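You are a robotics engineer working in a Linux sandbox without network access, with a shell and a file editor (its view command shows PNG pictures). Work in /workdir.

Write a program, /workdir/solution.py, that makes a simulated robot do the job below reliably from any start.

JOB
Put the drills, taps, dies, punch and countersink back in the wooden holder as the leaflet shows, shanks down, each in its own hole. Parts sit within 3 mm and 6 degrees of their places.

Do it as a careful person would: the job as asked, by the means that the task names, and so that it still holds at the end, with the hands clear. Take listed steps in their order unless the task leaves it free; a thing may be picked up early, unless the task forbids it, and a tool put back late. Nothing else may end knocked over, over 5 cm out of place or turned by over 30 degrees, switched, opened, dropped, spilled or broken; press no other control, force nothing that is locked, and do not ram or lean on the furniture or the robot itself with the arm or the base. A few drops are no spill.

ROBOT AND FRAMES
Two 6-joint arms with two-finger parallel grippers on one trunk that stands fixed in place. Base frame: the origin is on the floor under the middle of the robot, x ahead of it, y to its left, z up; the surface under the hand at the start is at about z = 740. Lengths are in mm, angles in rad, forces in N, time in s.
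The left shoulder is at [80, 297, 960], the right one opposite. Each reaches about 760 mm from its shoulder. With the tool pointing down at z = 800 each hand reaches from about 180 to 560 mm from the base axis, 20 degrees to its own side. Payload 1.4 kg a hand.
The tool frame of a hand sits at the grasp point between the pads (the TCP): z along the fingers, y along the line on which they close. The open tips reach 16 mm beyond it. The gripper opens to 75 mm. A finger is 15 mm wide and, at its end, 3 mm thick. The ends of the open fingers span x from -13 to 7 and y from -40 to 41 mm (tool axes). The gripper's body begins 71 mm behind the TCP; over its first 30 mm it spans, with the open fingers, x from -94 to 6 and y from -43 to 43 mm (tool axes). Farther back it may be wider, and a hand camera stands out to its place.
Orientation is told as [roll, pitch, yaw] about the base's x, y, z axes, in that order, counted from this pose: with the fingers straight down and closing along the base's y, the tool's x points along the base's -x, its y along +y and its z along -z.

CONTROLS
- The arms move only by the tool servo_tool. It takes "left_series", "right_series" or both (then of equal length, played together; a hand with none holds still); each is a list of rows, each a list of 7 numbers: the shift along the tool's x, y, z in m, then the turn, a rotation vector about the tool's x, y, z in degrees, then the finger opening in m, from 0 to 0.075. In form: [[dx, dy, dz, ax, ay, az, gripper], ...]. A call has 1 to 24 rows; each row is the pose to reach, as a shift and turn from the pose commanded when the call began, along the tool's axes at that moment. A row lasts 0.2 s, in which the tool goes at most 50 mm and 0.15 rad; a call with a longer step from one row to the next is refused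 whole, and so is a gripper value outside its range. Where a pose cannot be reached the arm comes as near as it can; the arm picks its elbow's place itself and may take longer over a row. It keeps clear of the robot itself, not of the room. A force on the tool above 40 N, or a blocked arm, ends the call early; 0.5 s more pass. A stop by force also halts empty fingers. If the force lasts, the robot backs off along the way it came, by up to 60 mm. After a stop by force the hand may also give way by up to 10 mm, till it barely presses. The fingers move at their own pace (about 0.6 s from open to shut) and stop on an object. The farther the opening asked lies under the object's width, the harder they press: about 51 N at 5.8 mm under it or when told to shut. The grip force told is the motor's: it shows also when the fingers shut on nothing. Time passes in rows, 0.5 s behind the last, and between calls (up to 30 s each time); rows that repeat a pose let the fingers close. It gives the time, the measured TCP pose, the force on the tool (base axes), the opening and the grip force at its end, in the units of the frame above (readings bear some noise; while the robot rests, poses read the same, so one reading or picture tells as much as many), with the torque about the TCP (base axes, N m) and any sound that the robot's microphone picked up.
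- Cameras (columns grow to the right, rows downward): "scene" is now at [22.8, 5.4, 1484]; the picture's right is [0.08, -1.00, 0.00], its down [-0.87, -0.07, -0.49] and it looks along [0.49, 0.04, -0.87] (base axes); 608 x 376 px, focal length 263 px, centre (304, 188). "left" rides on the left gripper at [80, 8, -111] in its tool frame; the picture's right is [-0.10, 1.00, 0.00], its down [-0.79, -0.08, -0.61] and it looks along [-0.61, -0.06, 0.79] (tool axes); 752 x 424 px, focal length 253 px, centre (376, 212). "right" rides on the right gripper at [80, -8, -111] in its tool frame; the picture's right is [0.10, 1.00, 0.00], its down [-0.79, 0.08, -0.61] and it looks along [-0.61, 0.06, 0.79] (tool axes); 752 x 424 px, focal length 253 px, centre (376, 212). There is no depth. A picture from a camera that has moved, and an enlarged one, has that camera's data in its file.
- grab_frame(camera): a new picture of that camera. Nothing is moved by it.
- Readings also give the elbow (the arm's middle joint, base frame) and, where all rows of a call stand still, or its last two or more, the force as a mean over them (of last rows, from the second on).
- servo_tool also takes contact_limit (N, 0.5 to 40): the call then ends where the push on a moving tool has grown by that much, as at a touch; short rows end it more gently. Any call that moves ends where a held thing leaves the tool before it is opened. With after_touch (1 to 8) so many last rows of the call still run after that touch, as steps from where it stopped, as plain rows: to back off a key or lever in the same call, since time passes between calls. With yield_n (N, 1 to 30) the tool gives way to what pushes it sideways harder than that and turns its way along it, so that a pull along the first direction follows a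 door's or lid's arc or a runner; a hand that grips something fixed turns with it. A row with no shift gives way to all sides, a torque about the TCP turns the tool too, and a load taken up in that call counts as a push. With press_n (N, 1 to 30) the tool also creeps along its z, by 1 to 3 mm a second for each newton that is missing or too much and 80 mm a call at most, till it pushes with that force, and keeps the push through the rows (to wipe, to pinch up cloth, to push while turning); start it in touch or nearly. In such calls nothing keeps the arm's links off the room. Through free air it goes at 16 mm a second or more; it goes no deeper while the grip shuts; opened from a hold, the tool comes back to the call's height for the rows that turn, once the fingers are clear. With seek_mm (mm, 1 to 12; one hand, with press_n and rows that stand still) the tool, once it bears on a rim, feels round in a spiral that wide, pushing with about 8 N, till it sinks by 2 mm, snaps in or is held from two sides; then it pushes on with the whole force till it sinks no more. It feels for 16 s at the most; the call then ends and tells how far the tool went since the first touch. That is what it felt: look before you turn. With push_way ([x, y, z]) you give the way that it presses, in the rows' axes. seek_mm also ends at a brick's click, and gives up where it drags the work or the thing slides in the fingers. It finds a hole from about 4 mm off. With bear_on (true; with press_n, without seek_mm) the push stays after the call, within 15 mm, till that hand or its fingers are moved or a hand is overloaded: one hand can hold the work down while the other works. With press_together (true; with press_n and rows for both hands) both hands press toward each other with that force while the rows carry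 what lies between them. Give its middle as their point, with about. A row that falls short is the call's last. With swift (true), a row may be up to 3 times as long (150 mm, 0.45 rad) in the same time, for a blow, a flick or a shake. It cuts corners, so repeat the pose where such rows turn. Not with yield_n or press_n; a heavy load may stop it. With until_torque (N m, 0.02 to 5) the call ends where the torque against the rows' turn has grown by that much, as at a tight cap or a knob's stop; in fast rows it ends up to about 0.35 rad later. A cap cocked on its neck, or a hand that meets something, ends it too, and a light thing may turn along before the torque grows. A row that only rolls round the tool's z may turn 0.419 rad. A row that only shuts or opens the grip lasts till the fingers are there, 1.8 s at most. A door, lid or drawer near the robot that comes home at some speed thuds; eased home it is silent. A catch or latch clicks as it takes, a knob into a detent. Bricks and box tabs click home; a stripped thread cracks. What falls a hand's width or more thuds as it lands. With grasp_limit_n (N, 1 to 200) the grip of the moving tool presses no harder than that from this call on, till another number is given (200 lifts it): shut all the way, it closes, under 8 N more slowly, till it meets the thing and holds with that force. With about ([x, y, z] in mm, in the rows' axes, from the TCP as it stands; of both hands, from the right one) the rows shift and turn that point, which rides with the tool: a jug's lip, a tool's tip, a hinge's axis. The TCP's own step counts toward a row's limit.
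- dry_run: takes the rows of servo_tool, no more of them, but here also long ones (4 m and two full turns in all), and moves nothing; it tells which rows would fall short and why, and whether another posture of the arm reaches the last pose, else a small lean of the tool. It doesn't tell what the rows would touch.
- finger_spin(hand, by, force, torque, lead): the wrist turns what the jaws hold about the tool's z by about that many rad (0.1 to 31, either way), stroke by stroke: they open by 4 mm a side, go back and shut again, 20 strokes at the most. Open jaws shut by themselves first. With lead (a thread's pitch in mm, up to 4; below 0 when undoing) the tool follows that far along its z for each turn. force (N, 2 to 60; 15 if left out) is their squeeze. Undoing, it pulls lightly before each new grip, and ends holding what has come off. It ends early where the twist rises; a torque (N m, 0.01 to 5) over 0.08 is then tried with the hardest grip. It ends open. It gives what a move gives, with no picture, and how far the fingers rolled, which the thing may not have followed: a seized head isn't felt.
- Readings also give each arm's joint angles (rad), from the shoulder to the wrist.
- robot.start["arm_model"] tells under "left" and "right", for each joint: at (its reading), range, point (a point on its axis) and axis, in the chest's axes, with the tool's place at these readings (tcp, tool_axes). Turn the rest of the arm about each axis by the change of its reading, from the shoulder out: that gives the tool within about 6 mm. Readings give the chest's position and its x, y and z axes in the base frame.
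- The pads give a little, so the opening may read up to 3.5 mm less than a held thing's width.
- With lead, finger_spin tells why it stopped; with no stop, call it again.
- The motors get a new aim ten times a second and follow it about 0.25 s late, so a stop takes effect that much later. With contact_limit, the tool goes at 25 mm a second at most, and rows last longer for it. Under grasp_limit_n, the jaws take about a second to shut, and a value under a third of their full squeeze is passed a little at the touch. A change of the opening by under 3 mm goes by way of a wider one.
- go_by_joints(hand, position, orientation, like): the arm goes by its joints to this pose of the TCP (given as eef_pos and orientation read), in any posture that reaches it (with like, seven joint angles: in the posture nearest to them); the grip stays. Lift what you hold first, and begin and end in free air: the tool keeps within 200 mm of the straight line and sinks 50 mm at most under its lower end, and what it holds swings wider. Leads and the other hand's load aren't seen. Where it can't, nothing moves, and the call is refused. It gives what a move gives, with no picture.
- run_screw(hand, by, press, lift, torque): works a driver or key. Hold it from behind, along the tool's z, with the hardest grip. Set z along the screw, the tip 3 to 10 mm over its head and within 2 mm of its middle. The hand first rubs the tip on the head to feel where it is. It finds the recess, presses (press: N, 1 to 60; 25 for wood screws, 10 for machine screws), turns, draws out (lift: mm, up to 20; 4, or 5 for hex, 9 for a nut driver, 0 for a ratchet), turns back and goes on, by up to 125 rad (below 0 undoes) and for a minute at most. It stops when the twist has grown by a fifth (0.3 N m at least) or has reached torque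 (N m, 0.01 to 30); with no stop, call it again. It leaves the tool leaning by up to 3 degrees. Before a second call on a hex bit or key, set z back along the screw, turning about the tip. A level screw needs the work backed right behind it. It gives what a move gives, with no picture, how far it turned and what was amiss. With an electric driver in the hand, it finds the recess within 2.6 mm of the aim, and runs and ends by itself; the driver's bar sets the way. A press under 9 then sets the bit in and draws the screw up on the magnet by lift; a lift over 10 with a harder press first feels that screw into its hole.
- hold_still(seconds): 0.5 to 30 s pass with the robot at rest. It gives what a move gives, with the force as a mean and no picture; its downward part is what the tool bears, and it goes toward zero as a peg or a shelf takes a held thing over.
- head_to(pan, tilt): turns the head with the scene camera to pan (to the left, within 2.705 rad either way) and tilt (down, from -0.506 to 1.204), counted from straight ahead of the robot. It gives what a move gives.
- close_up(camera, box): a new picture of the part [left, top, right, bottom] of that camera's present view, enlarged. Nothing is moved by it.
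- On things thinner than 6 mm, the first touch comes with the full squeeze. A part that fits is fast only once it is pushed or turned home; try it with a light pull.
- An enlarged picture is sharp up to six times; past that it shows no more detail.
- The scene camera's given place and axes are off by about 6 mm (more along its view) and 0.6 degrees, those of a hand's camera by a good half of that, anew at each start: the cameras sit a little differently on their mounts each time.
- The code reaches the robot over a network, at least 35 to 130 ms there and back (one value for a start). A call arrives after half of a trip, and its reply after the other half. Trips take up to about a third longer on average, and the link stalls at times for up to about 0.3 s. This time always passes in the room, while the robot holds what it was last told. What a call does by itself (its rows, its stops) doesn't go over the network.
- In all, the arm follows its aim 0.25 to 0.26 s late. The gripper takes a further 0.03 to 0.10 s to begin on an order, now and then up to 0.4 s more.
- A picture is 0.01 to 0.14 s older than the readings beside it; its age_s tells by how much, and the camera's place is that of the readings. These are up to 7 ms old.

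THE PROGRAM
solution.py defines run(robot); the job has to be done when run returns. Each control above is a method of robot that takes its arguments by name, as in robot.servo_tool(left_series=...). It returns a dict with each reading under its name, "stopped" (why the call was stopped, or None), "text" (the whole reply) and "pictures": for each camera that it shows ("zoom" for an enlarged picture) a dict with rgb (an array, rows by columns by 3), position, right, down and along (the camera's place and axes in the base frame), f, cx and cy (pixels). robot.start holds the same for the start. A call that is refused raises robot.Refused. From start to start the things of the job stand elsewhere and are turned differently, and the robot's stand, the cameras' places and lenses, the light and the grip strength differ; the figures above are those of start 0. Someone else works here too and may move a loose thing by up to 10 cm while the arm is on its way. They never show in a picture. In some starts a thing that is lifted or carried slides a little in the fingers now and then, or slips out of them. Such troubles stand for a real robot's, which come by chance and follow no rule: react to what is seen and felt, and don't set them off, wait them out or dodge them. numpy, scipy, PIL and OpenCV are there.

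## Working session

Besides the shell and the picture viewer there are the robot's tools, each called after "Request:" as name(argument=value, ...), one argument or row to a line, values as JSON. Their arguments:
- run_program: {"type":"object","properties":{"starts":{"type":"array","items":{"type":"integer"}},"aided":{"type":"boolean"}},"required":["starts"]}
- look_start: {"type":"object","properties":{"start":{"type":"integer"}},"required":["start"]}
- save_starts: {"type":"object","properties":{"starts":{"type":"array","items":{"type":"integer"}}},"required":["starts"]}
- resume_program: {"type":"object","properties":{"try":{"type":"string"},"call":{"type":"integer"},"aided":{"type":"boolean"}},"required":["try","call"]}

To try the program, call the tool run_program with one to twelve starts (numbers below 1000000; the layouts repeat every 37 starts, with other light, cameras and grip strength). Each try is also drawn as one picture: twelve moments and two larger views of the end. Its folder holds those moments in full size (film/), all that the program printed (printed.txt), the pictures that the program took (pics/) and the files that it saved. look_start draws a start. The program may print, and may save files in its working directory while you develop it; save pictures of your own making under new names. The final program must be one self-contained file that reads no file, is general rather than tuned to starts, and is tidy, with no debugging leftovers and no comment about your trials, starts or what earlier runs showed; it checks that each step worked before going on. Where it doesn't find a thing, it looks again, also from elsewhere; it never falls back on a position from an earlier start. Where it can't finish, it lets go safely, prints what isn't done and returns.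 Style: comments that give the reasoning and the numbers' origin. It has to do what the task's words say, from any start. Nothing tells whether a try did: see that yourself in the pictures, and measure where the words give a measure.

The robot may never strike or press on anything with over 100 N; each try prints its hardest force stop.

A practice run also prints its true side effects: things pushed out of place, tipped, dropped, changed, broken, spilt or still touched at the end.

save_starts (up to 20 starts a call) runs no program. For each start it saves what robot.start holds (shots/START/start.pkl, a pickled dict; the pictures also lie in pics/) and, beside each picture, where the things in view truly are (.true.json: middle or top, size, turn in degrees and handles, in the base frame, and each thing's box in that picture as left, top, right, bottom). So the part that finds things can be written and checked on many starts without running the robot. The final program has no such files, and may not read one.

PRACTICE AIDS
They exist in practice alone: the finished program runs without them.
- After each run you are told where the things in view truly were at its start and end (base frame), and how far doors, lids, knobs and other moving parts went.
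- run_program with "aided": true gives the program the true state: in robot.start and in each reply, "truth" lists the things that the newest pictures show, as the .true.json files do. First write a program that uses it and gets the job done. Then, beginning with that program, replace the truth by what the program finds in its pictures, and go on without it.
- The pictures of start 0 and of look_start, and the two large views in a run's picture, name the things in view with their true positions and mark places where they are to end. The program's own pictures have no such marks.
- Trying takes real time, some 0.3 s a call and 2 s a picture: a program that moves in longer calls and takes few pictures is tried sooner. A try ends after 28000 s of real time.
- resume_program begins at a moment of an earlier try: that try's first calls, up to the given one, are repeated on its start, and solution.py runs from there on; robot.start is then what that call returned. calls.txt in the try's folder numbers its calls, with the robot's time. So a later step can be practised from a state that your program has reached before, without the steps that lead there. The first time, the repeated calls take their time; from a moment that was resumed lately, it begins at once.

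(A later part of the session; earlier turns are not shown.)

```bash
cd /workdir/dev; cat src/05_trace.py src/10_geometry.py src/20_edges.py
```

```text
TRACE = []


def trace(*items):
    import numpy

    def show(item):
        if isinstance(item, (list, tuple)):
            return "[" + " ".join(show(i) for i in item) + "]"
        if isinstance(item, numpy.ndarray):
            return show(item.tolist())
        return f"{item:.2f}".rstrip("0").rstrip(".") if isinstance(item, (float, numpy.floating)) else str(item)
    TRACE.append(" ".join(show(i) for i in items))


from functools import lru_cache

import cv2
import numpy as np
from scipy.linalg import block_diag
from scipy.spatial import ConvexHull
from scipy.spatial.distance import cdist
from scipy.spatial.transform import Rotation

UP = np.array([0.0, 0.0, 1.0])
TOOL_DOWN = np.diag([-1.0, 1.0, -1.0])      # the tool's axes at orientation zero


# ---------------------------------------------------------------------------------------
# Poses (4 x 4 matrices, lengths in mm) and convex solids
# ---------------------------------------------------------------------------------------

def frame(axes=None, origin=(0, 0, 0)):
    pose = np.eye(4)
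    if axes is not None:
        pose[:3, :3] = axes
    pose[:3, 3] = origin
    return pose


def turn(vector):
    return cv2.Rodrigues(np.asarray(vector, float))[0]


def turn_vector(axes):
    return Rotation.from_matrix(axes).as_rotvec()


def inverse(pose):
    return frame(pose[:3, :3].T, -pose[:3, :3].T @ pose[:3, 3])


def carry(pose, points):
    return np.asarray(points, float) @ pose[:3, :3].T + pose[:3, 3]


def flat_frame(x, y, z, yaw=0.0):
    return frame(turn([0, 0, yaw]), (x, y, z))


def flat_frames(spots, yaws):
    """flat_frame() for rows of (x, y, z) and their yaws."""
    poses = np.tile(np.eye(4), (len(spots), 1, 1))
    poses[:, 0, 0] = poses[:, 1, 1] = np.cos(yaws)
    poses[:, 1, 0], poses[:, 0, 1] = np.sin(yaws), -np.sin(yaws)
    poses[:, :3, 3] = spots
    return poses


def bearing(vectors):
    return np.arctan2(vectors[..., 1], vectors[..., 0])


def nudged(pose, step):
    """The pose shifted by step[:3] and turned about its origin by step[3:] (base axes)."""
    return frame(turn(step[3:]) @ pose[:3, :3], pose[:3, 3] + step[:3])


def offset(pose, target):
    """The step that nudged() needs to take pose to target."""
    return np.r_[target[:3, 3] - pose[:3, 3], turn_vector(target[:3, :3] @ pose[:3, :3].T)]


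def shifted(pose, shift):
    return frame(pose[:3, :3], pose[:3, 3] + shift)


def hand_axes(heading, lean):
    """Tool axes with level jaws: the fingers lean by `lean` degrees from straight down
    toward `heading` (degrees from the base's x); the camera trails behind them."""
    return turn([0, 0, np.radians(heading)]) @ turn([0, -np.radians(lean), 0]) @ TOOL_DOWN


def unit(vectors):
    return vectors / np.maximum(np.linalg.norm(vectors, axis=-1, keepdims=True), 1e-9)


def norm(vector):
    return float(np.linalg.norm(vector))


def lattice(*axes):
    """All combinations of the axes' values, as rows."""
    return np.stack(np.meshgrid(*axes, indexing="ij"), -1).reshape(-1, len(axes)).astype(float)


def steps(half, step):
    """Values from -half to half, zero among them."""
    count = int(half / step + 1e-6)
    return step * np.arange(-count, count + 1)


class Solid:
    """The convex hull of some corners, kept as its faces' planes."""

    def __init__(self, corners):
        self.corners = np.reshape(corners, (-1, 3))
        planes = np.unique(ConvexHull(self.corners).equations.round(4), axis=0)
        self.normals, self.levels = planes[:, :3], planes[:, 3]
        self.low, self.high = self.corners.min(axis=0), self.corners.max(axis=0)

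    def clearance(self, points, enough):
        """The points' least distance from it (a little too small at its edges), up to `enough`."""
        near = points[np.all((points > self.low - enough) & (points < self.high + enough), axis=1)]
        return (near @ self.normals.T + self.levels).max(axis=1).min(initial=enough)

    def hides(self, eye, points, margin=1.0):
        """Whether the lines of sight to the points pass through it, widened by margin."""
        outside = self.normals @ eye + self.levels - margin
        rate = (points - eye) @ self.normals.T
        crossing = -outside / np.where(np.abs(rate) < 1e-9, 1e-9, rate)
        enters = np.where(rate < 0, crossing, 0).max(axis=1)
        return enters < np.where(rate >= 0, crossing, 1).min(axis=1).clip(max=1)


# ---------------------------------------------------------------------------------------
# Pictures, and matching known edges to them
# ---------------------------------------------------------------------------------------

LIGHT, BLUE, WARM = 0, 1, 2     # channels: brightness, blue (paper on wood), red less blue
ANY = (LIGHT, 0)                # an edge that may show as any change of colour


class View:
    """A picture with its lens. `camera` is the camera's pose, as told until it is fitted."""

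    def __init__(self, picture):
        self.rgb = picture["rgb"].astype(np.float32)
        self.size = np.array(self.rgb.shape[1::-1])
        self.f = picture["f"]
        self.centre = np.array([picture["cx"], picture["cy"]]) - 0.5    # in array indices
        axes = np.array([picture["right"], picture["down"], picture["along"]]).T
        self.camera = frame(Rotation.from_matrix(axes).as_matrix(), picture["position"])
        smooth = cv2.GaussianBlur(self.rgb, (0, 0), 0.7)
        self.channels = np.dstack([smooth.mean(axis=2), smooth[..., 2],
                                   smooth[..., 0] - smooth[..., 2]])
        self.covered = np.zeros(self.rgb.shape[:2], np.uint8)

    @property
    def eye(self):
        return self.camera[:3, 3]

    def project(self, points, camera=None):
        """Pixels of the points; those behind the lens are sent far outside the picture."""
        camera = self.camera if camera is None else camera
        local = (points - camera[:3, 3]) @ camera[:3, :3]
        pixels = self.centre + self.f * local[..., :2] / np.maximum(local[..., 2:], 1.0)
        return np.where(local[..., 2:] > 15, pixels, -1e4)

    def shows(self, pixels, margin=2):
        return np.all((pixels >= margin) & (pixels < self.size - 1 - margin), axis=-1)

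    def cover(self, corners):
        """Mark what a convex body hides, so that scan() leaves it out."""
        outline = self.project(corners)
        outline = outline[outline[:, 0] > -1e4].round().astype(np.int32)
        if len(outline) > 2:
            cv2.fillConvexPoly(self.covered, cv2.convexHull(outline), 1)

    def sample(self, pixels):
        if not len(pixels):
            return np.zeros(pixels.shape[:-1] + (3,))
        return cv2.remap(self.channels, pixels.astype(np.float32), None, cv2.INTER_LINEAR,
                         borderMode=cv2.BORDER_REPLICATE)


class Edges:
    """Points on a thing's edges, each with the edge's direction, the way to its inner side,
    the channel that shows it, whether that rises (1) or falls (-1) toward the inside or may
    do either (0), and a weight."""

    def __init__(self, rows=()):
        self.rows = np.vstack([np.zeros((0, 12)), *rows])
        self.points, self.along, self.inward = np.split(self.rows[:, :9], 3, axis=1)
        self.channel = self.rows[:, 9].astype(int)
        self.rise, self.weight = self.rows[:, 10], self.rows[:, 11]

    def __len__(self):
        return len(self.rows)

    def only(self, keep):
        return Edges([self.rows[keep]])

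    def thinned(self, count):
        """About `count` points of equal weight that stand for all."""
        total = np.cumsum(self.weight)
        picks = np.searchsorted(total, (np.arange(count) + 0.5) / count * total[-1])
        return self.only(np.unique(picks))

    def placed(self, pose):
        axes = pose[:3, :3].T
        return Edges([np.c_[carry(pose, self.points), self.along @ axes, self.inward @ axes,
                            self.rows[:, 9:]]])


def edge_rows(points, along, inward, sense, weight):
    same = np.ones((len(points), 1))
    return np.c_[points, same * along, same * inward, same * [*sense, weight]]


def line_edge(start, end, inward, sense, spacing=2.5, weight=1.0):
    start, end = np.asarray(start, float), np.asarray(end, float)
    count = max(2, int(norm(end - start) / spacing))
    share = (np.arange(count)[:, None] + 1.0) / (count + 1)      # corners are left out
    return edge_rows(start + share * (end - start), unit(end - start), inward, sense, weight)


def circle_edge(centre, radius, sense, count, weight=1.0):
    angle = (np.arange(count) + 0.5) * 2 * np.pi / count
    out = np.c_[np.cos(angle), np.sin(angle), np.zeros(count)]
    return edge_rows(centre + radius * out, np.cross(UP, out), -out, sense, weight)


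def contrast(edges, inner, outer):
    """How well pairs of colours (edge points by samples by channels) suit the edges: as it
    is, and relative to the brightness, so that light and shade count alike."""
    change = inner - outer
    named = np.take_along_axis(change, edges.channel[:, None, None], 2)[..., 0]
    rise = edges.rise[:, None]
    change = np.where(rise == 0, np.hypot(change[..., LIGHT], change[..., WARM]), named * rise)
    return change, change / ((inner + outer)[..., LIGHT] / 2 + 20)


def scan(view, edges, poses, width, toll=0.0):
    """Score many poses of a thing, from about 0 to 1, by the colours `width` mm to both sides
    of its edges. That finds it from up to `width` off, as a start for fit_edges()."""
    covered = cv2.dilate(view.covered, np.ones((5, 5), np.uint8))
    colours = np.where(covered[..., None], np.nan, view.channels)
    colours = np.pad(colours, ((1, 1), (1, 1), (0, 0)), constant_values=np.nan)
    lens = np.array([[view.f, 0, view.centre[0] + 1.5], [0, view.f, view.centre[1] + 1.5], [0, 0, 1]])
    lens = lens @ inverse(view.camera)[:3]
    sides = [np.c_[edges.points + s * width * edges.inward, np.ones(len(edges))] for s in (1, -1)]
    scores = []
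    for batch in np.array_split(poses, 1 + len(poses) * len(edges) // 200000):
        matrices = (lens @ batch).transpose(1, 2, 0).astype(np.float32)
        pair = []
        for points in sides:
            across, down, depth = points.astype(np.float32) @ matrices
            depth = np.maximum(depth, 1e-3)
            pair.append(colours[np.clip(down / depth, 0, view.size[1] + 1).astype(int),
                                np.clip(across / depth, 0, view.size[0] + 1).astype(int)])
        # Grain and stains give contrasts of some 0.03; a true edge's is mostly over 0.2.
        fits = np.clip(contrast(edges, *pair)[1] / 0.2, -1, 1) - 0.15 * (edges.rise == 0)[:, None]
        scores.append(np.sign(edges.weight) @ np.nan_to_num(fits - toll) / max(len(edges), 1))
    return np.concatenate(scores)


def find_edges(view, edges, camera, reach):
    """Search `reach` pixels to both sides of each edge point. Gives the pixels found, the
    edges' normals there, how far off they lay, and weights that are zero where nothing shows."""
    pixels = view.project(edges.points, camera)
    along = view.project(edges.points + 0.1 * edges.along, camera) - pixels
    inward = view.project(edges.points + 0.1 * edges.inward, camera) - pixels
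    normals = unit(along[:, ::-1] * [1, -1])
    normals *= np.where(np.sum(normals * inward, 1) < 0, -1, 1)[:, None]
    way = steps(reach + 0.5, 0.5)
    spots = pixels[:, None] + way[None, :, None] * normals[:, None]
    slope, relative = contrast(edges, *(view.sample(spots + s * normals[:, None]) for s in (1.1, -1.1)))
    peak = (slope[:, 1:-1] >= slope[:, :-2]) & (slope[:, 1:-1] > slope[:, 2:])
    favour = np.exp(-0.5 * (way[1:-1] / reach) ** 2)
    best = np.argmax(np.where(peak, relative[:, 1:-1] * favour, -1), axis=1)
    index = np.arange(len(best))
    before, top, after = (slope[index, best + k] for k in range(3))
    fine = 0.25 * (before - after) / np.minimum(before - 2 * top + after, -1e-6)
    off = way[best + 1] + np.clip(fine, -0.25, 0.25)
    found = pixels + off[:, None] * normals
    # Grain and wood figure give slopes up to about 0.035; true edges 0.1 and more.
    weights = np.clip((relative[index, best + 1] - 0.035) / 0.1, 0, 1) * peak[index, best] * view.shows(found)
    return found, normals, off, weights * edges.weight


def fit_edges(sightings, place, start, prior, first, guess=None):
    """Fit parameters so that the edges of each (view, edges) meet the picture's. place(parameters)
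    gives the camera's pose in the frame of each; prior is the inverse covariance round `start`.
    The search begins `first` pixels of a plain picture wide, from the cameras `guess` if given.
    Gives the parameters, their covariance, and for each sighting the share of edges met."""
    views, models = zip(*sightings)
    owner = np.concatenate([np.full(len(edges), index) for index, edges in enumerate(models)])
    # Blur makes bright things look a pixel or so too wide: each sighting may swell or shrink.
    count, swell = len(start), np.eye(len(models))[owner]
    start, prior = np.r_[start, np.zeros(len(models))], block_diag(prior, np.eye(len(models)))
    values = start
    for reaches in np.geomspace([first * v.f / 253 for v in views], [1.7 + v.f / 1000 for v in views], 4):
        cameras, guess, reach = guess or place(values[:count]), None, reaches[owner]
        hits = map(find_edges, views, models, cameras, reaches)
        found, normals, off, weights = (np.concatenate(column) for column in zip(*hits))

        def misses(trial):
            pixels = map(View.project, views, [edges.points for edges in models], place(trial[:count]))
            return np.sum((np.vstack(list(pixels)) - found) * normals, axis=1) + swell @ trial[count:]

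        miss = misses(values)
        slopes = np.array([misses(values + 1e-5 * e) - miss for e in np.eye(len(values))]).T / 1e-5
        for _ in range(4):
            robust = weights / (1 + (off / (0.35 * reach)) ** 2) ** 2
            # Neighbouring points err alike, so each counts as good to one pixel only.
            information = prior + slopes.T @ (robust[:, None] * slopes)
            step = -np.linalg.solve(information, slopes.T @ (robust * miss) + prior @ (values - start))
            values = values + step
            off = miss = miss + slopes @ step
    wanted = np.concatenate([edges.weight for edges in models])
    met = np.minimum(2 * weights, wanted) * (np.abs(miss) < 0.5 * reach)
    return values[:count], np.linalg.inv(information)[:count, :count], met @ swell / (wanted @ swell)
```

```bash
cd /workdir/dev; cat src/30_things.py
```

```text
# ---------------------------------------------------------------------------------------
# The things of the job, measured in enlarged pictures. Heights count from the bench.
# ---------------------------------------------------------------------------------------

BENCH_Z = 740.0

# The holder's frame: origin under the M8 tap's hole, x toward the leaflet, y to the left.
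COLUMNS = (0.0, -46.0, -98.0, -156.0, -210.0)
DRILL_ROW, TAP_ROW, DIE_ROW = 42.0, 0.0, -48.0
UPPER_TIER, LOWER_TIER = 31.0, 19.0
HOLDER_LEFT, HOLDER_RIGHT = 25.8, -233.9
HOLDER_FRONT, HOLDER_STEP, HOLDER_BACK = -86.0, -20.0, 61.7
CHAMFER = 1.1                               # at the mouth of every hole and pocket
BORE_PLAY, POCKET_PLAY = 0.72, 1.47         # on the diameter
BORE_FLOOR, POCKET_FLOOR = 8.0, 14.0
LABELS = (                                  # x, y, height, size along x, size along y
    *((25.3, y, UPPER_TIER, 9.3, 20.1) for y in COLUMNS[:4]),
    *((-78.2, y, LOWER_TIER, 12.2, 30.1) for y in COLUMNS[:4]),
    (25.3, COLUMNS[4], UPPER_TIER, 9.3, 32.2), (-12.8, COLUMNS[4], UPPER_TIER, 9.3, 22.2))

# The wash rack's frame: origin under its middle, x along it. Each of its holes is bored for
# one shank, so a part's hole belongs to the rack's shape.
RACK_LENGTH, RACK_WIDTH = 216.0, 80.0
RACK_TOP, RACK_FLOOR, RACK_PLAY = 25.0, 5.0, 1.6

# The leaflet's frame: origin in the middle of its lower edge. It leans back by 15 degrees.
LEAFLET_WIDTH, LEAFLET_HEIGHT, LEAFLET_LEAN, LEAFLET_DEPTH = 420.0, 295.0, 79.0, 121.0

# A finger's sections in the tool's axes: z, how far it reaches toward -x, its thickness.
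FINGER = ((16, -6, 3), (0, -23, 7), (-25, -49, 12), (-48, -80, 21), (-55, -98, 24), (-68, -98, 24))
FINGER_BACK = 6.5                           # the straight edge that faces the camera


def block(x, y, z):
    """The 2 x 2 x 2 corners of a box (or one layer of them)."""
    return np.array([[[(a, b, c) for b in y] for a in x] for c in z], float)


def gripper_blocks(gap):
    """The gripper as convex blocks: ten of the fingers, then the body, its two motors, the
    camera and its stalk."""
    blocks = [np.concatenate([block((reach, FINGER_BACK), (s * gap / 2, s * (gap / 2 + thick)), (z,))
                              for z, reach, thick in FINGER[i:i + 2]])
              for i in range(len(FINGER) - 1) for s in (-1, 1)]
    camera = [[[(x, y, z) for y in (-24, 24)] for x, z in pair]
              for pair in (((86, -111), (100, -129)), ((69, -124), (82, -142)))]
    return blocks + [block((-100, 6), (-43, 43), (-62, -92)), block((-77, -17), (-30, 30), (-92, -200)),
                     block((-130, -77), (-30, 30), (-130, -190)), np.array(camera, float),
                     block((-17, 70), (-14, 14), (-118, -134))]


@lru_cache(maxsize=None)
def gripper_solids(gap):
    return [Solid(corners) for corners in gripper_blocks(gap)]


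@lru_cache(maxsize=None)
def gripper_skin(gap):
    """Points on the gripper's surface, closest at the fingers' ends."""
    points = []
    for index, corners in enumerate(gripper_blocks(gap)):
        spacing = 5 if index < 4 else 12
        inner = True
        for axis in range(3):
            low, high = np.split(corners, 2, axis)
            count = 2 + int(np.linalg.norm(high - low, axis=-1).max() / spacing)
            share = np.linspace(0, 1, count).reshape([-1 if a == axis else 1 for a in range(4)])
            corners = low + share * (high - low)
            inner = inner & (share > 0) & (share < 1)
        points.append(corners[~inner[..., 0]])
    return np.vstack(points)


def finger_edges(gap):
    """The ends of the open fingers as their own camera sees them, in the tool's frame."""
    rows = []
    for s in (-1, 1):
        inner, out, dark = s * (gap / 2 + 0.1), np.array([0, s, 0]), (LIGHT, -1)
        rows += [line_edge((6, inner, 16), (6, inner + 2.6 * s, 16), (0, 0, -1), dark, 0.4),
                 line_edge((6, inner + 2.7 * s, 16), (6, inner + 5.5 * s, 0), -out, dark, 1),
                 line_edge((6, inner, 16.4), (-4.5, inner, 16.4), out, dark, 1),
                 line_edge((-6.5, inner, 15), (-15.5, inner, 5), out, dark, 1)]
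    return Edges(rows)


def top_rim(left, right, front, back, height, eye, against, sides="fblr", spacing=6.0):
    """The rim of a block's top. Where it hides the side under it, it stands against the
    background in the sense `against`; elsewhere the top is the brighter face."""
    rows = []
    for side, start, end, inward in (("f", (front, left), (front, right), (1, 0, 0)),
                                     ("b", (back, left), (back, right), (-1, 0, 0)),
                                     ("l", (front, left), (back, left), (0, -1, 0)),
                                     ("r", (front, right), (back, right), (0, 1, 0))):
        if side in sides:
            hidden = (eye[:2] - start) @ inward[:2] > 0
            rows.append(line_edge((*start, height), (*end, height), inward,
                                  against if hidden else (LIGHT, 1), spacing))
    return rows


def doubt(level, height=0.01, tilt=1e-4, yaw=1e-4):
    """The covariance of a step for nudged(), from standard deviations in mm and rad."""
    return np.diag([level, level, height, tilt, tilt, yaw]) ** 2


class Thing:
    """Something with a pose (None while unknown), that pose's covariance, convex solids, and
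    edges(eye), which gives what shows from an eye in its own frame."""
    pose = None
    spread = None
    solids = ()

    def marks(self, eye):
        """The edges by which scan() tells it from other things."""
        return self.edges(eye)


class Surroundings(Thing):
    """What lies round the holder, in its frame: the bench, the walls to the left and behind, the
    door's lever, and on the right, past the yellow line, the neighbour's parts and leaflet."""
    solids = [Solid(block(*box)) for box in (
        ((-400, 400), (-900, 600), (-100, 0)), ((-700, 400), (410, 600), (0, 800)),
        ((230, 400), (-900, 600), (0, 800)), ((-450, -270), (360, 600), (240, 320)),
        ((-220, 400), (-900, -485), (0, 42)), ((70, 400), (-900, -500), (0, 300)))]


class Leaflet(Thing):
    solids = [Solid([(x, y, z) for y in (-LEAFLET_WIDTH / 2, LEAFLET_WIDTH / 2)
                     for x, z in ((0, 0), (LEAFLET_LEAN, LEAFLET_HEIGHT), (LEAFLET_DEPTH, 0))])]
    votes = 0.0     # for each pose that it may have, summed over the pictures

    def edges(self, eye):
        """Its face's rim: brighter than the wall, and warmer than the bench."""
        top, half = np.array([LEAFLET_LEAN, 0, LEAFLET_HEIGHT]), np.array([0, LEAFLET_WIDTH / 2, 0])
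        rows = [line_edge(-half, half, unit(top), (WARM, 1), 12),
                line_edge(top - half, top + half, -unit(top), (LIGHT, 1), 12)]
        rows += [line_edge(s * half + 0.2 * top, s * half + top, (0, -s, 0), (LIGHT, 1), 6) for s in (-1, 1)]
        return Edges(rows)


class Holder(Thing):
    def __init__(self, parts):
        self.parts = parts
        width = (HOLDER_RIGHT, HOLDER_LEFT)
        self.solids = [Solid(block((HOLDER_STEP, HOLDER_BACK), width, (0, UPPER_TIER))),
                       Solid(block((HOLDER_FRONT, HOLDER_STEP), width, (0, LOWER_TIER)))]

    def edges(self, eye):
        rows = []
        for x, y, z, deep, wide in LABELS:
            for s in (-1, 1):
                rows += [line_edge((x + s * deep / 2, y - wide / 2, z), (x + s * deep / 2, y + wide / 2, z),
                                   (-s, 0, 0), (BLUE, 1)),
                         line_edge((x - deep / 2, y + s * wide / 2, z), (x + deep / 2, y + s * wide / 2, z),
                                   (0, -s, 0), (BLUE, 1))]
        for part in self.parts:
            if part.place != "seat":
                play, count = (POCKET_PLAY, 24) if part.kind == "die" else (BORE_PLAY, 16)
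                rows.append(circle_edge(part.seat - CHAMFER * UP, part.shank + play / 2, (LIGHT, -1), count))
        sides = (HOLDER_LEFT, HOLDER_RIGHT)
        rows += top_rim(*sides, HOLDER_STEP, HOLDER_BACK, UPPER_TIER, eye, (WARM, 1))
        rows += top_rim(*sides, HOLDER_FRONT, HOLDER_STEP, LOWER_TIER, eye, (WARM, 1), "flr")
        return Edges(rows)

    @staticmethod
    def outline():
        """For a first, coarse search: wood inside its rim and none outside, from any side."""
        above = np.array([-30.0, -100.0, 500.0])
        return Edges(top_rim(HOLDER_LEFT, HOLDER_RIGHT, HOLDER_FRONT, HOLDER_BACK, LOWER_TIER, above,
                             (WARM, 1), spacing=18))


class Rack(Thing):
    def __init__(self, parts):
        self.parts = [part for part in parts if part.slot is not None]
        self.solids = [Solid(block(np.array([-0.5, 0.5]) * RACK_LENGTH, np.array([-0.5, 0.5]) * RACK_WIDTH,
                                   (0, RACK_TOP)))]

    def edges(self, eye):
        rows = top_rim(RACK_WIDTH / 2, -RACK_WIDTH / 2, -RACK_LENGTH / 2, RACK_LENGTH / 2, RACK_TOP,
                       eye, ANY, spacing=4.0)
        for part in self.parts:
            mouth = part.slot + (RACK_TOP - RACK_FLOOR) * UP
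            rim = circle_edge(mouth, part.shank + RACK_PLAY / 2, (LIGHT, -1), 12)
            rows.append(rim[(rim[:, :3] - mouth) @ (eye - mouth) > 0] if part.place == "rack" else rim)
        return Edges(rows)

    def marks(self, eye):
        """Its top is warmer in colour than the bench, and its holes are dark."""
        above = np.array([0.0, 0.0, 500.0])
        rows = top_rim(RACK_WIDTH / 2, -RACK_WIDTH / 2, -RACK_LENGTH / 2, RACK_LENGTH / 2, RACK_TOP,
                       above, (WARM, 1), spacing=16)
        rows += [circle_edge(part.slot + (RACK_TOP - RACK_FLOOR) * UP, 5.0, (LIGHT, -1), 4)
                 for part in self.parts]
        return Edges(rows)


class Part(Thing):
    """A round part, in a frame with the origin in the middle of its foot and z along it.
    outline lists (height, radius); up to the height `plain` it is a smooth cylinder. seat is
    the mouth of its hole in the holder's frame, slot its foot's place in the rack's."""

    def __init__(self, name, kind, outline, plain, row, column, slot=None):
        self.name, self.kind, self.plain = name, kind, plain
        self.outline = np.array(outline, float)
        self.length, self.radius = self.outline[-1, 0], self.outline[:, 1].max()
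        self.shank = self.outline[0, 1]
        self.seat = np.array([row, COLUMNS[column], LOWER_TIER if kind == "die" else UPPER_TIER])
        self.depth = self.seat[2] - (POCKET_FLOOR if kind == "die" else BORE_FLOOR)
        self.slot = None if slot is None else np.array([*slot, RACK_FLOOR])
        self.racked = kind not in ("die", "countersink")      # where it is at first
        self.place = None       # "rack", "bench", "hand", "seat", or None while not found
        self.solids = [Solid(self.rings(self.outline[i:i + 2, 0])) for i in range(len(outline) - 1)
                       if self.outline[i + 1, 0] - self.outline[i, 0] > 1]
        self.skin = self.rings(np.unique(np.r_[self.outline[:, 0], np.arange(0, self.length, 6)]))

    def radius_at(self, height):
        return np.interp(height, *self.outline.T)

    def rings(self, heights):
        angles = np.arange(12) * np.pi / 6
        return np.array([(self.radius_at(h) * np.cos(a), self.radius_at(h) * np.sin(a), h)
                         for h in heights for a in angles])

    def edges(self, eye):
        """Its outline as seen from the eye, and the whole rim of a die's face."""
        side = np.cross(UP, unit(eye * [1, 1, 0]))
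        sense = (LIGHT, -1) if self.kind == "drill" else ANY    # drills are nearly black
        heights = np.unique(np.r_[self.outline[:, 0], self.plain])
        rows = [line_edge(*(h * UP + s * self.radius_at(h) * side for h in (low, high)), -s * side, sense, 1.5)
                for low, high in zip(heights, heights[1:]) if high - low > 3 for s in (-1, 1)]
        faces = np.diff(np.vstack([(0, 0), self.outline, (self.length, 0)]), axis=0)
        for (height, radius), *pair in zip(self.outline, faces, faces[1:]):
            if height and self.kind == "die":
                rows.append(circle_edge((height - 0.3) * UP, radius - 0.25, sense, 48))     # chamfered
            elif not height or radius == self.radius:
                # A rim stands against the background where just one of its two faces shows.
                rim = circle_edge(height * UP, radius, sense, 48 if radius > 8 else 24)
                sight = eye - rim[:, :3]
                lower, upper = (rise * np.sum(sight * rim[:, 6:9], 1) + flare * sight[:, 2] < 0 for rise, flare in pair)
                rim[:, 8] = np.sign(pair[0][0] - pair[1][0]) * -1
                rows.append(rim[lower != upper])
        rows = np.vstack(rows)
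        rows = rows[~np.any([solid.hides(eye, rows[:, :3], -0.5) for solid in self.solids], axis=0)]
        across = unit(np.cross(rows[:, :3] - eye, rows[:, 3:6]))
        rows[:, 6:9] = across * np.sign(np.sum(across * rows[:, 6:9], 1))[:, None]
        if self.kind in ("drill", "tap"):
            rows[rows[:, 2] > self.plain, 11] = 0.15    # flutes and threads make a ragged edge
        return Edges([rows])

    def profile(self, eye):
        """Its edges, and for a tap, whose bright shank mirrors the background and so hardly shows,
        also lines along the shank on which no thread must be found."""
        rows = [self.edges(eye).rows]
        if self.kind == "tap":
            for swing in (-0.6, 0, 0.6):
                face = self.shank * turn(swing * UP) @ unit(eye * [1, 1, 0])
                rows.append(line_edge(face + (self.plain - 18) * UP, face + (self.plain - 1) * UP, 0.8 * UP, ANY, 1.2, -1))
        return Edges(rows)

    def marks(self, eye):
        """A die may be darker or brighter than the bench, but its cut-out is dark. The
        countersink is gold."""
        rows = self.edges(eye).thinned(36).rows
        if self.kind == "die":
            return Edges([rows, circle_edge(self.length * UP, 0.55 * self.radius, (LIGHT, -1), 12)])
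        if self.kind == "countersink":
            rows[:, 9:11] = WARM, 1
        return Edges([rows])

    def looks_right(self, view, pose):
        """Whether what has this part's outline at pose also has its cut-out, or its colour."""
        def colours(height, radii):
            points = np.vstack([circle_edge(height * UP, r * self.radius, ANY, 24)[:, :3] for r in radii])
            return view.sample(view.project(carry(pose, points))[None])[0]

        if self.kind == "die":
            if unit(view.eye - carry(pose, self.length * UP)) @ pose[:3, 2] < 0.12:
                return True     # its face is seen edge on
            face, middle = colours(self.length, (0.75, 0.85)), colours(self.length, (0.25, 0.35, 0.45, 0.55))
            trace("die", np.percentile(middle[:, LIGHT], 15) / np.median(face[:, LIGHT]))
            return np.percentile(middle[:, LIGHT], 15) < 0.75 * np.median(face[:, LIGHT])
        head = np.median(colours(self.plain + 6, (0.3, 0.6)), axis=0)
        trace("gold", head[WARM] / head[LIGHT])
        return self.kind != "countersink" or head[WARM] > 0.6 * head[LIGHT]


def make_parts():
    """The parts in the order of the leaflet's steps."""
    def drill(column, width, length, slot):
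        outline = [(0, width / 2), (length - 0.3 * width, width / 2), (length, 0.5)]
        return Part(f"{width} mm drill", "drill", outline, 0.4 * length, DRILL_ROW, column, slot)

    def tap(column, width, shank, neck, length, slot):
        outline = [(0, shank / 2), (neck, shank / 2), (neck + 0.1, width / 2), (length, width / 2)]
        return Part(f"M{width} tap", "tap", outline, neck, TAP_ROW, column, slot)

    def die(column, thread, width, height):
        outline = [(0, width / 2), (height, width / 2)]
        return Part(f"M{thread} die", "die", outline, height, DIE_ROW, column)

    return [drill(3, 14, 107, (-88, 21)), drill(2, 10.2, 89, (88, 21)),
            drill(1, 8.5, 79, (-44, -21)), drill(0, 6.8, 74, (44, -21)),
            Part("punch", "punch", [(0, 5), (63, 5), (89, 1)], 63, DRILL_ROW, 4, (0, 21)),
            tap(3, 16, 12, 41, 80, (0, -21)), tap(2, 12, 9, 45, 75, (88, -21)),
            tap(1, 10, 7, 45, 70, (44, 21)), tap(0, 8, 6, 34, 56, (-44, 21)),
            Part("countersink", "countersink", [(0, 5), (35.5, 5), (38, 10), (44, 10), (54, 1)],
                 35.5, TAP_ROW, 4, (-88, -21)),
            die(3, 16, 45, 18), die(2, 12, 38, 14), die(1, 10, 30, 11), die(0, 8, 25, 9)]
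```

```bash
cd /workdir/dev; cat src/40_arm.py
```

```text
# ---------------------------------------------------------------------------------------
# An arm: its kinematics, the error of its readings, and moves that allow for its friction
# ---------------------------------------------------------------------------------------

JOINTS = [0, 1, 3, 4, 5, 6]     # the third of the seven listed joints is a dummy
# How far each joint trails its aim when it has been moving (rad), from slow ramps up and down.
# The shoulder's share grows with its load, so it is given per 500 mm of reach.
TRAIL = np.array([0.0045, 0.018, 0.008, 0.006, 0.008, 0.009])
ROW_MM, ROW_RAD = 32.0, 0.10    # under the limits of a row, with room for the trail
# The readings are off by some degrees in the joints, and the holder's place, from which all
# else is counted, by a centimetre or two.
FIRST_SPREAD = np.diag([0.03, 0.02, 0.02, 0.04, 0.04, 0.03, 15, 15, 5]) ** 2
# What the arm keeps clear of, as dry_run tells it, in the chest's axes: a box and the shoulders.
TRUNK = [block((-300, 162), (-420, 420), (-500, -90)),
         *([(58 + 62 * np.cos(a), y + 62 * np.sin(a), z) for a in np.arange(12) * np.pi / 6 for z in (-200, 120)]
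           for y in (-298, 298))]
LINK_BALLS, LINK_RADIUS = 14, 48.0
GRIPPER_BALLS = np.array([(10, 0, 30, 30), (0, 0, -10, 45), (-45, 0, -65, 70), (-47, 0, -130, 45),
                          (-90, 0, -160, 55), (30, 0, -125, 20), (85, 0, -125, 30)], float)


class Arm:
    """The true pose is taken as that of the read joint angles plus six offsets, and a shift of
    the arm's base. These nine errors are a Kalman state which every picture corrects."""

    def __init__(self, robot, side):
        self.robot, self.side = robot, side
        start = robot.start
        model = start["arm_model"][side]
        chest = frame(np.array(start["chest axes"]).T, start["chest position"])
        self.home = np.array(model["at"])[JOINTS]
        self.limits = np.array(model["range"])[JOINTS]
        self.limits[2, 0] = 0.4         # a straighter elbow adds no reach and steers badly
        self.points = carry(chest, np.array(model["point"])[JOINTS])
        self.axes = unit(np.array(model["axis"])[JOINTS] @ chest[:3, :3].T)
        self.tool = chest @ frame(Rotation.from_matrix(np.array(model["tool_axes"]).T).as_matrix(),
                                  model["tcp"])
        self.base = self.points[0]
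        self.trunk = [Solid(carry(chest, corners)) for corners in TRUNK]
        self.error, self.spread = np.zeros(9), FIRST_SPREAD.copy()
        self.angles = self.home.copy()
        self.take(start)
        self.aim = self.angles.copy()   # joint angles of the commanded pose
        self.opening = self.gap
        self.mount = self.told_mount = inverse(self.told) @ View(start["pictures"][side]).camera
        self.mount_share = 0.0
        self.load = self.hold = None    # the part in the fingers, and its pose in the tool's frame

    def forward(self, angles):
        """The tool's pose, and each joint's axis and a point on it."""
        axes, origin = np.eye(3), np.zeros(3)
        ways, pivots = np.empty((6, 3)), np.empty((6, 3))
        for i, angle in enumerate(angles - self.home):
            ways[i], pivots[i] = axes @ self.axes[i], axes @ self.points[i] + origin
            axes = axes @ turn(self.axes[i] * angle)
            origin = pivots[i] - axes @ self.points[i]
        return frame(axes, origin) @ self.tool, ways, pivots

    def backward(self, pose, guess):
        """Joint angles for a pose by damped Newton steps, and whether they reach it."""
        angles, scale = np.array(guess, float), np.array([1, 1, 1, 250, 250, 250])
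        for _ in range(20):
            now, ways, pivots = self.forward(angles)
            miss = np.r_[pose[:3, 3] - now[:3, 3],
                         cv2.Rodrigues(pose[:3, :3] @ now[:3, :3].T)[0][:, 0]] * scale
            if norm(miss) < 0.02:
                return angles, True
            slopes = np.vstack([np.cross(ways, now[:3, 3] - pivots).T, ways.T]) * scale[:, None]
            step = np.linalg.solve(slopes.T @ slopes + 4 * np.eye(6), slopes.T @ miss)
            angles += step * min(1, 0.5 / np.abs(step).max())
            angles[2] = max(angles[2], 0.25)        # keeps the elbow up
        return angles, False

    def heading_to(self, point):
        """The direction from the arm's base to a point, in degrees."""
        return np.degrees(bearing(point - self.base))

    def angles_for(self, pose, guess=None):
        """The readings at which the tool truly is at pose, and the room left to the joints'
        ends (rad; negative if it cannot be reached)."""
        if guess is None:
            swing = np.radians(self.heading_to(pose[:3, 3]) - self.heading_to(self.tool[:3, 3]))
            guess = np.array([self.home[0] + self.axes[0, 2] * swing, 0.7, 1.2, 1.0, np.pi / 2, 0.0])
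        angles, reached = self.backward(shifted(pose, -self.error[6:]), guess + self.error[:6])
        angles -= self.error[:6]
        room = min((angles - self.limits[:, 0]).min(), (self.limits[:, 1] - angles).min())
        return angles, room if reached else -1.0

    def pose(self, error=None):
        """Where the tool truly is."""
        error = self.error if error is None else error
        return shifted(self.forward(self.angles + error[:6])[0], error[6:])

    def balls(self, angles):
        """Centres and radii of balls that hold the arm: its links first, then the gripper."""
        pose, _, pivots = self.forward(angles + self.error[:6])
        links = [np.linspace(pivots[i], pivots[i + 1], LINK_BALLS // 2) for i in (1, 2)]
        centres = np.vstack([*links, carry(pose, GRIPPER_BALLS[:, :3])]) + self.error[6:]
        return centres, np.r_[np.full(LINK_BALLS, LINK_RADIUS), GRIPPER_BALLS[:, 3]]

    def off_trunk(self, angles, opening, enough):
        """The gripper's distance from the trunk, which the robot judges by its readings."""
        skin = carry(self.forward(angles)[0], gripper_skin(round(opening)))
        return min(solid.clearance(skin, enough) for solid in self.trunk)

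    def doubt_at(self, point):
        """The covariance of where a fixed point seems to be from this hand."""
        _, ways, pivots = self.forward(self.angles)
        slopes = np.c_[np.cross(ways, point - pivots).T, np.eye(3)]
        return slopes @ self.spread @ slopes.T

    def camera(self, error=None):
        return self.pose(error) @ self.mount

    def note(self, told, guess):
        """Note a reading of the pose, which tells the joint angles finer than they are read."""
        angles = self.backward(told, guess)[0]
        # The offsets drift with posture and load, and backlash shifts them at each reversal.
        moved = np.abs(angles - self.angles)
        drift = 0.003 * min(1.0, moved.max() / 0.01) + 0.01 * np.minimum(moved, 1.0)
        self.spread[:6, :6] += np.diag(drift ** 2)
        self.told, self.angles = told, angles

    def take(self, reply):
        side = self.side
        axes = Rotation.from_euler("xyz", reply[side + "_orientation"]).as_matrix() @ TOOL_DOWN
        self.note(frame(axes, reply[side + "_eef_pos"]), np.array(reply[side + "_joint angles"])[JOINTS])
        self.gap = reply[side + "_finger_gap"]
        self.force = np.array(reply[side + "_force"])
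        self.stopped = reply["stopped"] or ("out of reach" in reply["text"] and "out of reach")

    def trail(self):
        reach = norm((self.told[:3, 3] - self.base)[:2])
        return TRAIL * [1, np.clip(reach / 500, 0.5, 1.3), 1, 1, 1, 1]

    def play(self, aims, opening=None, **options):
        """Send joint aims as rows of servo_tool."""
        self.opening = self.opening if opening is None else opening
        begin = inverse(self.forward(self.aim)[0])
        moves = [begin @ self.forward(aim)[0] for aim in aims]
        rows = [[*(move[:3, 3] / 1000).tolist(), *np.degrees(turn_vector(move[:3, :3])).tolist(),
                 float(np.clip(self.opening, 0, 75)) / 1000] for move in moves]
        self.take(self.robot.servo_tool(**{self.side + "_series": rows}, **options))
        self.aim = aims[-1].copy()

    def move(self, *targets, opening=None, row_mm=ROW_MM, touching=False, **options):
        """Take the tool on straight lines through the true poses `targets`. Each joint is aimed
        ahead by its trail, in the direction in which it is going. False if it was stopped."""
        trail = self.trail()
        lead = np.clip(self.aim - self.angles, -trail, trail)
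        angles, turning_point, aims = self.angles, self.angles.copy(), []
        going = np.zeros(6)
        for pose in poses_along([self.pose(), *targets], row_mm):
            angles = self.angles_for(pose, angles)[0]
            change = angles - turning_point
            moves = np.abs(change) > 0.0015         # less than that is lost in stick and slip
            going = np.where(moves, np.sign(change), going)
            turning_point = np.where(moves, angles, turning_point)
            aims.append(angles + np.where(going != 0, going * trail, lead))
        # After a push the commanded pose lies beyond the tool, which lengthens the first step.
        lag = len(poses_along([self.forward(self.aim)[0], self.forward(aims[0])[0]], ROW_MM + 10, 0.13))
        aims[:1] = np.linspace(self.aim, aims[0], lag + 1)[1:]
        for first in range(0, len(aims), 24):
            self.play(aims[first:first + 24], opening, **options)
            if self.stopped:
                self.aim = self.angles.copy()
                return False
        if not touching:
            # The commanded pose cannot be read. In free air a joint that has moved lies about
            # its trail behind it, which keeps the estimate from wandering.
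            self.aim += 0.6 * np.abs(going) * (self.angles + going * trail - self.aim)
            self.aim = np.clip(self.aim, self.angles - 1.8 * trail, self.angles + 1.8 * trail)
        return True

    def grip(self, opening, rows=2, **options):
        self.play([self.aim] * rows, opening, **options)

    def picture(self, at=None, zoom=1):
        """A view from this hand's camera, enlarged round the point `at`, placed as well as known."""
        if zoom == 1:
            view = View(self.robot.grab_frame(camera=self.side)["pictures"][self.side])
        else:
            whole = View(self.robot.start["pictures"][self.side])
            size = np.round(whole.size / zoom)
            corner = np.clip(np.round(whole.project(at, self.camera()) - size / 2), 0, whole.size - size)
            box = [int(value) for value in (*corner, *(corner + size))]
            view = View(self.robot.close_up(camera=self.side, box=box)["pictures"]["zoom"])
        self.note(view.camera @ inverse(self.told_mount), self.angles)      # it may have crept
        view.camera = self.camera()
        return view

    def find_fingers(self):
        """Correct the camera's place on the hand by where it shows the open fingers' ends,
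        unless they have shown well before."""
        if self.mount_share > 0.75:
            return
        view = self.picture(carry(self.pose(), (0, 0, 16)), 4)
        told = self.told_mount
        view.camera, edges = told, finger_edges(self.gap)
        shifts = lattice(steps(11, 1), steps(11, 1), steps(18, 2)) @ told[:3, :3].T
        guess = shifts[np.argmax(scan(view, edges, flat_frames(shifts, 0), 1.0))]
        shift, _, shares = fit_edges([(view, edges)], lambda shift: [shifted(told, -shift)], np.zeros(3),
                                     np.eye(3) / 5 ** 2, 2, [shifted(told, -guess)])
        trace("fingers", self.side, shift, shares)
        if shares[0] > max(0.5, self.mount_share):
            self.mount, self.mount_share = shifted(self.told_mount, -shift), shares[0]


def poses_along(corners, row_mm, row_rad=ROW_RAD):
    """Poses on the straight lines from the first of the corners through the others."""
    poses = []
    for start, end in zip(corners, corners[1:]):
        step = offset(start, end)
        count = int(np.ceil(max(norm(step[:3]) / row_mm, norm(step[3:]) / row_rad, 1)))
        poses += [nudged(start, step * i / count) for i in range(1, count + 1)]
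    return poses
```

```bash
cd /workdir/dev; cat src/50_bench.py
```

```text
# ---------------------------------------------------------------------------------------
# The bench: where everything is, kept up to date from pictures
# ---------------------------------------------------------------------------------------

def peaks(poses, scores, count, apart):
    """The best poses, at least `apart` mm from each other, with their scores."""
    scores, found = scores.copy(), []
    for _ in range(count):
        best = np.argmax(scores)
        found.append((scores[best], poses[best]))
        scores[np.linalg.norm(poses[:, :2, 3] - poses[best, :2, 3], axis=1) < apart] = -np.inf
    return found


def poses_round(pose, half, step, yaws=(0.0,), pivot=(0, 0, 0)):
    """Poses shifted on the level by up to `half` and turned by `yaws` (degrees) about pivot."""
    grid = lattice(steps(half, step), steps(half, step), [0], np.radians(yaws))
    return pose @ flat_frames(grid[:, :3] + pivot, grid[:, 3]) @ frame(None, -np.asarray(pivot))


def aim_camera(view, edges, width, turns, rolls=(0.0,), advances=(0.0,)):
    """Turn the view's camera, and shift it toward the edges (base frame), to where they suit."""
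    toward = unit(edges.points.mean(axis=0) - view.eye)
    side = unit(np.cross(toward, view.camera[:3, 1]))
    grid = lattice(turns, turns, rolls, advances)
    moves = np.tile(np.eye(4), (len(grid), 1, 1))
    moves[:, :3, :3] = Rotation.from_rotvec(grid[:, :3] @ [side, np.cross(toward, side), toward]).as_matrix()
    moves[:, :3, 3] = view.eye - moves[:, :3, :3] @ view.eye + grid[:, 3:] * toward
    view.camera = inverse(moves[np.argmax(scan(view, edges, moves, width))]) @ view.camera


def fit_arm(arm, view, models, poses, spread, first, guess):
    """fit_edges() for an arm's error and a step of the last of the things at these poses."""
    def place(values):
        camera = arm.camera(values[:9])
        return [inverse(pose) @ camera for pose in (*poses[:-1], nudged(poses[-1], values[9:]))]

    return fit_edges([(view, edges) for edges in models], place, np.r_[arm.error, np.zeros(6)],
                     np.linalg.inv(spread), first, guess)


class Bench:
    """The base frame is pinned to the holder, which is screwed down: once it is found, each
    picture of it corrects an arm, and the other things are placed from there."""

    def __init__(self, robot):
        self.robot = robot
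        self.arms = [Arm(robot, "left"), Arm(robot, "right")]
        self.parts = make_parts()
        self.holder, self.rack = Holder(self.parts), Rack(self.parts)
        self.leaflet, self.surroundings = Leaflet(), Surroundings()

    def things(self):
        """All whose pose is known."""
        self.surroundings.pose = self.holder.pose
        for part in self.parts:
            if part.place == "rack":
                part.pose = self.rack.pose @ frame(None, part.slot)
        for arm in self.arms:
            if arm.load:
                arm.load.pose = arm.pose() @ arm.hold
        everything = (self.surroundings, self.leaflet, self.holder, self.rack, *self.parts)
        return [thing for thing in everything if thing.pose is not None]

    def seat_of(self, part):
        """The mouth of the part's hole."""
        return carry(self.holder.pose, part.seat)

    # --- what stands in the way ---

    def in_sight(self, eye, points, but=()):
        """Which points are hidden from the eye by no thing or gripper but those named, nor by
        the trunk."""
        bodies = [(thing.pose, thing.solids, 0.5) for thing in self.things()[1:] if thing not in but]
        bodies.append((np.eye(4), self.arms[0].trunk, 0.0))
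        for arm in self.arms:
            if arm not in but:
                own = norm(arm.camera()[:3, 3] - eye) < 30      # a camera's housing is behind it
                bodies.append((arm.pose(), gripper_solids(round(arm.gap))[:11 if own else None], 1.5))
        free = np.ones(len(points), bool)
        for pose, solids, margin in bodies:
            back = inverse(pose)
            for solid in solids:
                free &= ~solid.hides(carry(back, eye), carry(back, points), margin)
        return free

    def visible(self, view, thing, pose=None, marks=False):
        """The thing's edges that the view should show, in the thing's frame."""
        pose = thing.pose if pose is None else pose
        edges = (thing.marks if marks else thing.edges)(carry(inverse(pose), view.eye))
        edges = edges.only(view.shows(view.project(carry(pose, edges.points))))
        return edges.only(self.in_sight(view.eye, carry(pose, edges.points), [thing]))

    # --- looking ---

    def look(self, arm, at=None, zoom=1):
        """Take a picture with the arm's camera and correct the arm by what it shows."""
        view = arm.picture(at, zoom)
        view.anchors = self.orient(arm, view) or self.orient(arm, view, lost=True)
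        return view

    def orient(self, arm, view, lost=False):
        """Fit the arm's error to the holder and the rack; gives those that were recognised.
        If the arm is lost, the search is wide and goes by the holder alone."""
        view.camera, spread = arm.camera(), arm.spread
        if lost:
            self.cover_grippers(view)
            rim = self.holder.outline().placed(self.holder.pose)
            if view.shows(view.project(rim.points)).mean() < 0.4:
                return []
            aim_camera(view, rim, 9, steps(0.16, 0.02), steps(0.09, 0.03))
            spread = spread + FIRST_SPREAD
        known = [self.holder] + [self.rack] * (self.rack.pose is not None and not lost)
        seen = [(thing, self.visible(view, thing)) for thing in known]
        seen = [(thing, edges) for thing, edges in seen if len(edges) >= 30]
        if not seen:
            view.camera = arm.camera()
            return []
        anchors, models = zip(*seen)
        both = Edges([edges.placed(thing.pose).rows for thing, edges in seen]).thinned(160)
        if lost:
            aim_camera(view, both, 3.5, steps(0.03, 0.01), steps(0.03, 0.015), steps(30, 10))
        else:
            aim_camera(view, both, 2.5, steps(0.036, 0.006))
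        values, spread, shares = fit_arm(
            arm, view, models, [thing.pose for thing in anchors],
            block_diag(spread, self.rack.spread if self.rack in anchors else doubt(0.01)), 6 if lost else 4,
            [inverse(thing.pose) @ view.camera for thing in anchors])
        trace("orient", arm.side, lost, [len(m) for m in models], shares, offset(arm.pose(), arm.pose(values[:9])), values[9:11])
        anchors = [thing for thing, share in zip(anchors, shares) if share > 0.45]
        if anchors:
            arm.error, arm.spread = values[:9], spread[:9, :9]
        if self.rack in anchors:
            self.rack.pose = nudged(self.rack.pose, values[9:])
            self.rack.spread = spread[9:, 9:] + doubt(0.3, yaw=0.002)
        view.camera = arm.camera()
        return anchors

    def cover_grippers(self, view):
        for arm in self.arms:
            own = norm(arm.camera()[:3, 3] - view.eye) < 30
            for corners in gripper_blocks(arm.gap)[:11 if own else None]:
                view.cover(carry(arm.pose(), corners.reshape(-1, 3)))

    def measure(self, views, thing, pose, spread, first=4, above=-1.0):
        """Fit a thing, thought to be at pose, to views whose cameras are known, leaving out what
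        is lower on it than `above`. Gives its new pose and covariance, the share of its visible
        edges that were met (in the worst view), and the share of its edges that are visible."""
        sightings = [(view, self.visible(view, thing, pose)) for view in views]
        sightings = [(view, edges.only(edges.points[:, 2] > above)) for view, edges in sightings]
        sightings = [(view, edges) for view, edges in sightings if len(edges) >= 8]
        if not sightings:
            return pose, spread, 0.0, 0.0
        step, spread, shares = fit_edges(
            sightings, lambda step: [inverse(nudged(pose, step)) @ view.camera for view, _ in sightings],
            np.zeros(6), np.linalg.inv(spread), first)
        self.shares = shares  # trace
        shown = max(edges.weight.sum() / thing.edges(carry(inverse(pose), view.eye)).weight.sum()
                    for view, edges in sightings)
        return nudged(pose, step), spread, min(shares), shown

    # --- finding ---

    def holder_candidates(self, view):
        """Likely poses of the holder with their scores: within the arms' reach, its front
        toward the robot."""
        grid = lattice(np.arange(250, 751, 8), np.arange(-150, 501, 8), [BENCH_Z], np.radians(steps(72, 4)))
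        poses = flat_frames(grid[:, :3], grid[:, 3])
        middle = ((HOLDER_FRONT + HOLDER_BACK) / 2, (HOLDER_LEFT + HOLDER_RIGHT) / 2, 0)
        found = []
        for _, pose in peaks(poses, scan(view, self.holder.outline(), poses, 9), 5, 25):
            near = poses_round(pose, 24, 3, steps(8, 1), middle)
            edges = self.holder.edges(carry(inverse(pose), view.eye)).thinned(200)
            found += peaks(near, scan(view, edges, near, 3.5), 1, 0)
        return found

    def find_leaflet(self, view):
        """It stands behind the holder, about square to it. All views so far count; until they
        show it, it is taken to stand as near as it can."""
        grid = lattice(np.arange(55, 160, 4), np.arange(-220, 20, 4), [0], np.radians(steps(10, 1)))
        poses = self.holder.pose @ flat_frames(grid[:, :3], grid[:, 3])
        self.leaflet.votes = self.leaflet.votes + scan(view, self.leaflet.edges(None), poses, 5)
        score, pose = peaks(poses, self.leaflet.votes, 1, 0)[0]
        trace("leaflet", score, carry(inverse(self.holder.pose), pose[:3, 3]))
        self.leaflet.pose = pose if score > 0.4 else self.holder.pose @ frame(None, (HOLDER_BACK, -100, 0))

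    def find_rack(self, view):
        """Search the bench to the left of the holder, or round the rack's last place."""
        rack, last = self.rack, self.rack.pose
        if last is None:
            poses = poses_round(self.holder.pose @ frame(None, (-50, 190, 0)), 170, 5, steps(90, 3))
        else:
            poses = poses_round(last, 130, 5, steps(45, 3))
        found = []
        for _, rough in peaks(poses, scan(view, rack.marks(None), poses, 4), 4, 12):
            near = poses_round(rough, 6, 1.5, steps(3, 1))
            rough = near[np.argmax(scan(view, rack.marks(None), near, 2))]
            # Its outline looks alike from both ends; the parts in it tell them apart.
            for flip in (0, np.pi)[:2 if last is None else 1]:
                rack.pose = rough @ flat_frame(0, 0, 0, flip)
                pose, spread, share, shown = self.measure([view], rack, rack.pose, doubt(4, yaw=0.03))
                rack.pose = pose
                standing = [self.measure([view], part, part.pose, doubt(0.7), first=2)[2:]
                            for part in self.things() if getattr(part, "place", None) == "rack"]
                found.append((share + sum(a * b for a, b in standing) / 9, share, shown, pose, spread))
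        trace("rack", *[np.array(f[:3]) for f in found])
        _, share, shown, pose, spread = max(found, key=lambda entry: entry[0] * min(entry[2], 0.4))
        good = share > 0.55 and shown > 0.3
        rack.pose, rack.spread = (pose, spread + doubt(1, yaw=0.005)) if good else (last, rack.spread)
        return good

    def free_spots(self, step, margin, but=None):
        """A grid over our part of the bench, without what lies within `margin` of a thing."""
        spots = carry(self.holder.pose, lattice(np.arange(-222, 225, step), np.arange(-485, 400, step), [0]))
        for thing in self.things()[1:]:
            if thing is not but and getattr(thing, "place", "bench") == "bench":
                local = carry(inverse(thing.pose), spots + 2 * UP)
                for solid in thing.solids:
                    free = (local @ solid.normals.T + solid.levels).max(axis=1) > margin
                    local, spots = local[free], spots[free]
        return spots

    def examine(self, arm, view, part, rough, level):
        """Fit a standing part, which is off from its rough pose by some `level` mm, to a view.
        Gives the share of its edges that were met (zero if it is not this part), its pose, and
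        the arm's error and covariance that go with that."""
        sight = unit(rough[:3, 3] - view.eye)
        side = unit(np.cross(sight, view.camera[:3, 1]))
        shifts = lattice(steps(20, 1), steps(20, 1), steps(20, 4)) @ [side, np.cross(sight, side), sight]
        spread = doubt(level, 1)[:3, :3] + arm.doubt_at(rough[:3, 3])
        costs = np.sum(shifts @ np.linalg.inv(spread) * shifts, axis=1)
        poses, costs = flat_frames(shifts[costs < 12], 0) @ rough, costs[costs < 12]
        scores = scan(view, self.visible(view, part, rough, marks=True), poses, 1.5)
        guess = poses[np.argmax(scores - 0.012 * costs)]
        edges = self.visible(view, part, guess)
        shown = edges.weight.sum() / part.edges(carry(inverse(guess), view.eye)).weight.sum()
        if shown < 0.3:
            return 0.0, rough, arm.error, arm.spread
        values, spread, shares = fit_arm(arm, view, [edges], [rough], block_diag(arm.spread, doubt(level)), 2,
                                         [inverse(guess) @ view.camera])
        pose = nudged(rough, values[9:])
        seeming = view.camera @ inverse(arm.camera(values[:9])) @ pose
        trace("examine", part.name, carry(inverse(self.holder.pose), pose[:3, 3]), seeming[:3, 3] - pose[:3, 3], np.array([shares[0], shown]))
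        self.seen = seeming  # trace
        return shares[0] * min(1, 2 * shown) * part.looks_right(view, seeming), pose, values[:9], spread[:9, :9]

    def find_standing(self, arm, view):
        """Look for missing dies and the countersink, and check each likely spot enlarged."""
        spots = self.free_spots(3, 4)
        spots = spots[view.shows(view.project(spots)) & (np.linalg.norm(spots - view.eye, axis=1) < 600)]
        poses = flat_frames(spots, bearing(spots - view.eye))       # the eye lies toward their -x
        missing = [part for part in self.parts if not part.racked and part.place is None and len(spots)]
        likely = []
        for part in missing:
            likely += peaks(poses, scan(view, part.marks(np.array([-600.0, 0, 1000])), poses, 2.5), 5, 15)
        checked = []
        for score, rough in sorted(likely, key=lambda entry: -entry[0]):
            if missing and score > 0.3 and all(norm(rough[:3, 3] - spot) > 14 for spot in checked):
                trace("likely", score, carry(inverse(self.holder.pose), rough[:3, 3]))
                close = arm.picture(rough[:3, 3] + 15 * UP, 6)
                rough = frame(None, rough[:3, 3])
                share, pose, part = max(((*self.examine(arm, close, part, rough, 5)[:2], part) for part in missing),
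                                        key=lambda entry: entry[0])
                checked.append((pose if share > 0.6 else rough)[:3, 3])
                if share > 0.6:
                    part.place, part.pose = "bench", pose
                    missing.remove(part)

    def take_stock(self, arm, view):
        """Look in a plain view for all that is missing."""
        self.cover_grippers(view)
        self.find_leaflet(view)
        if self.rack.pose is None:
            pegs = [part for part in self.parts if part.racked and part.place is None]
            for part in pegs:
                part.place = "rack"
            if not self.find_rack(view):
                for part in pegs:
                    part.place = part.pose = None
        self.find_standing(arm, view)
```

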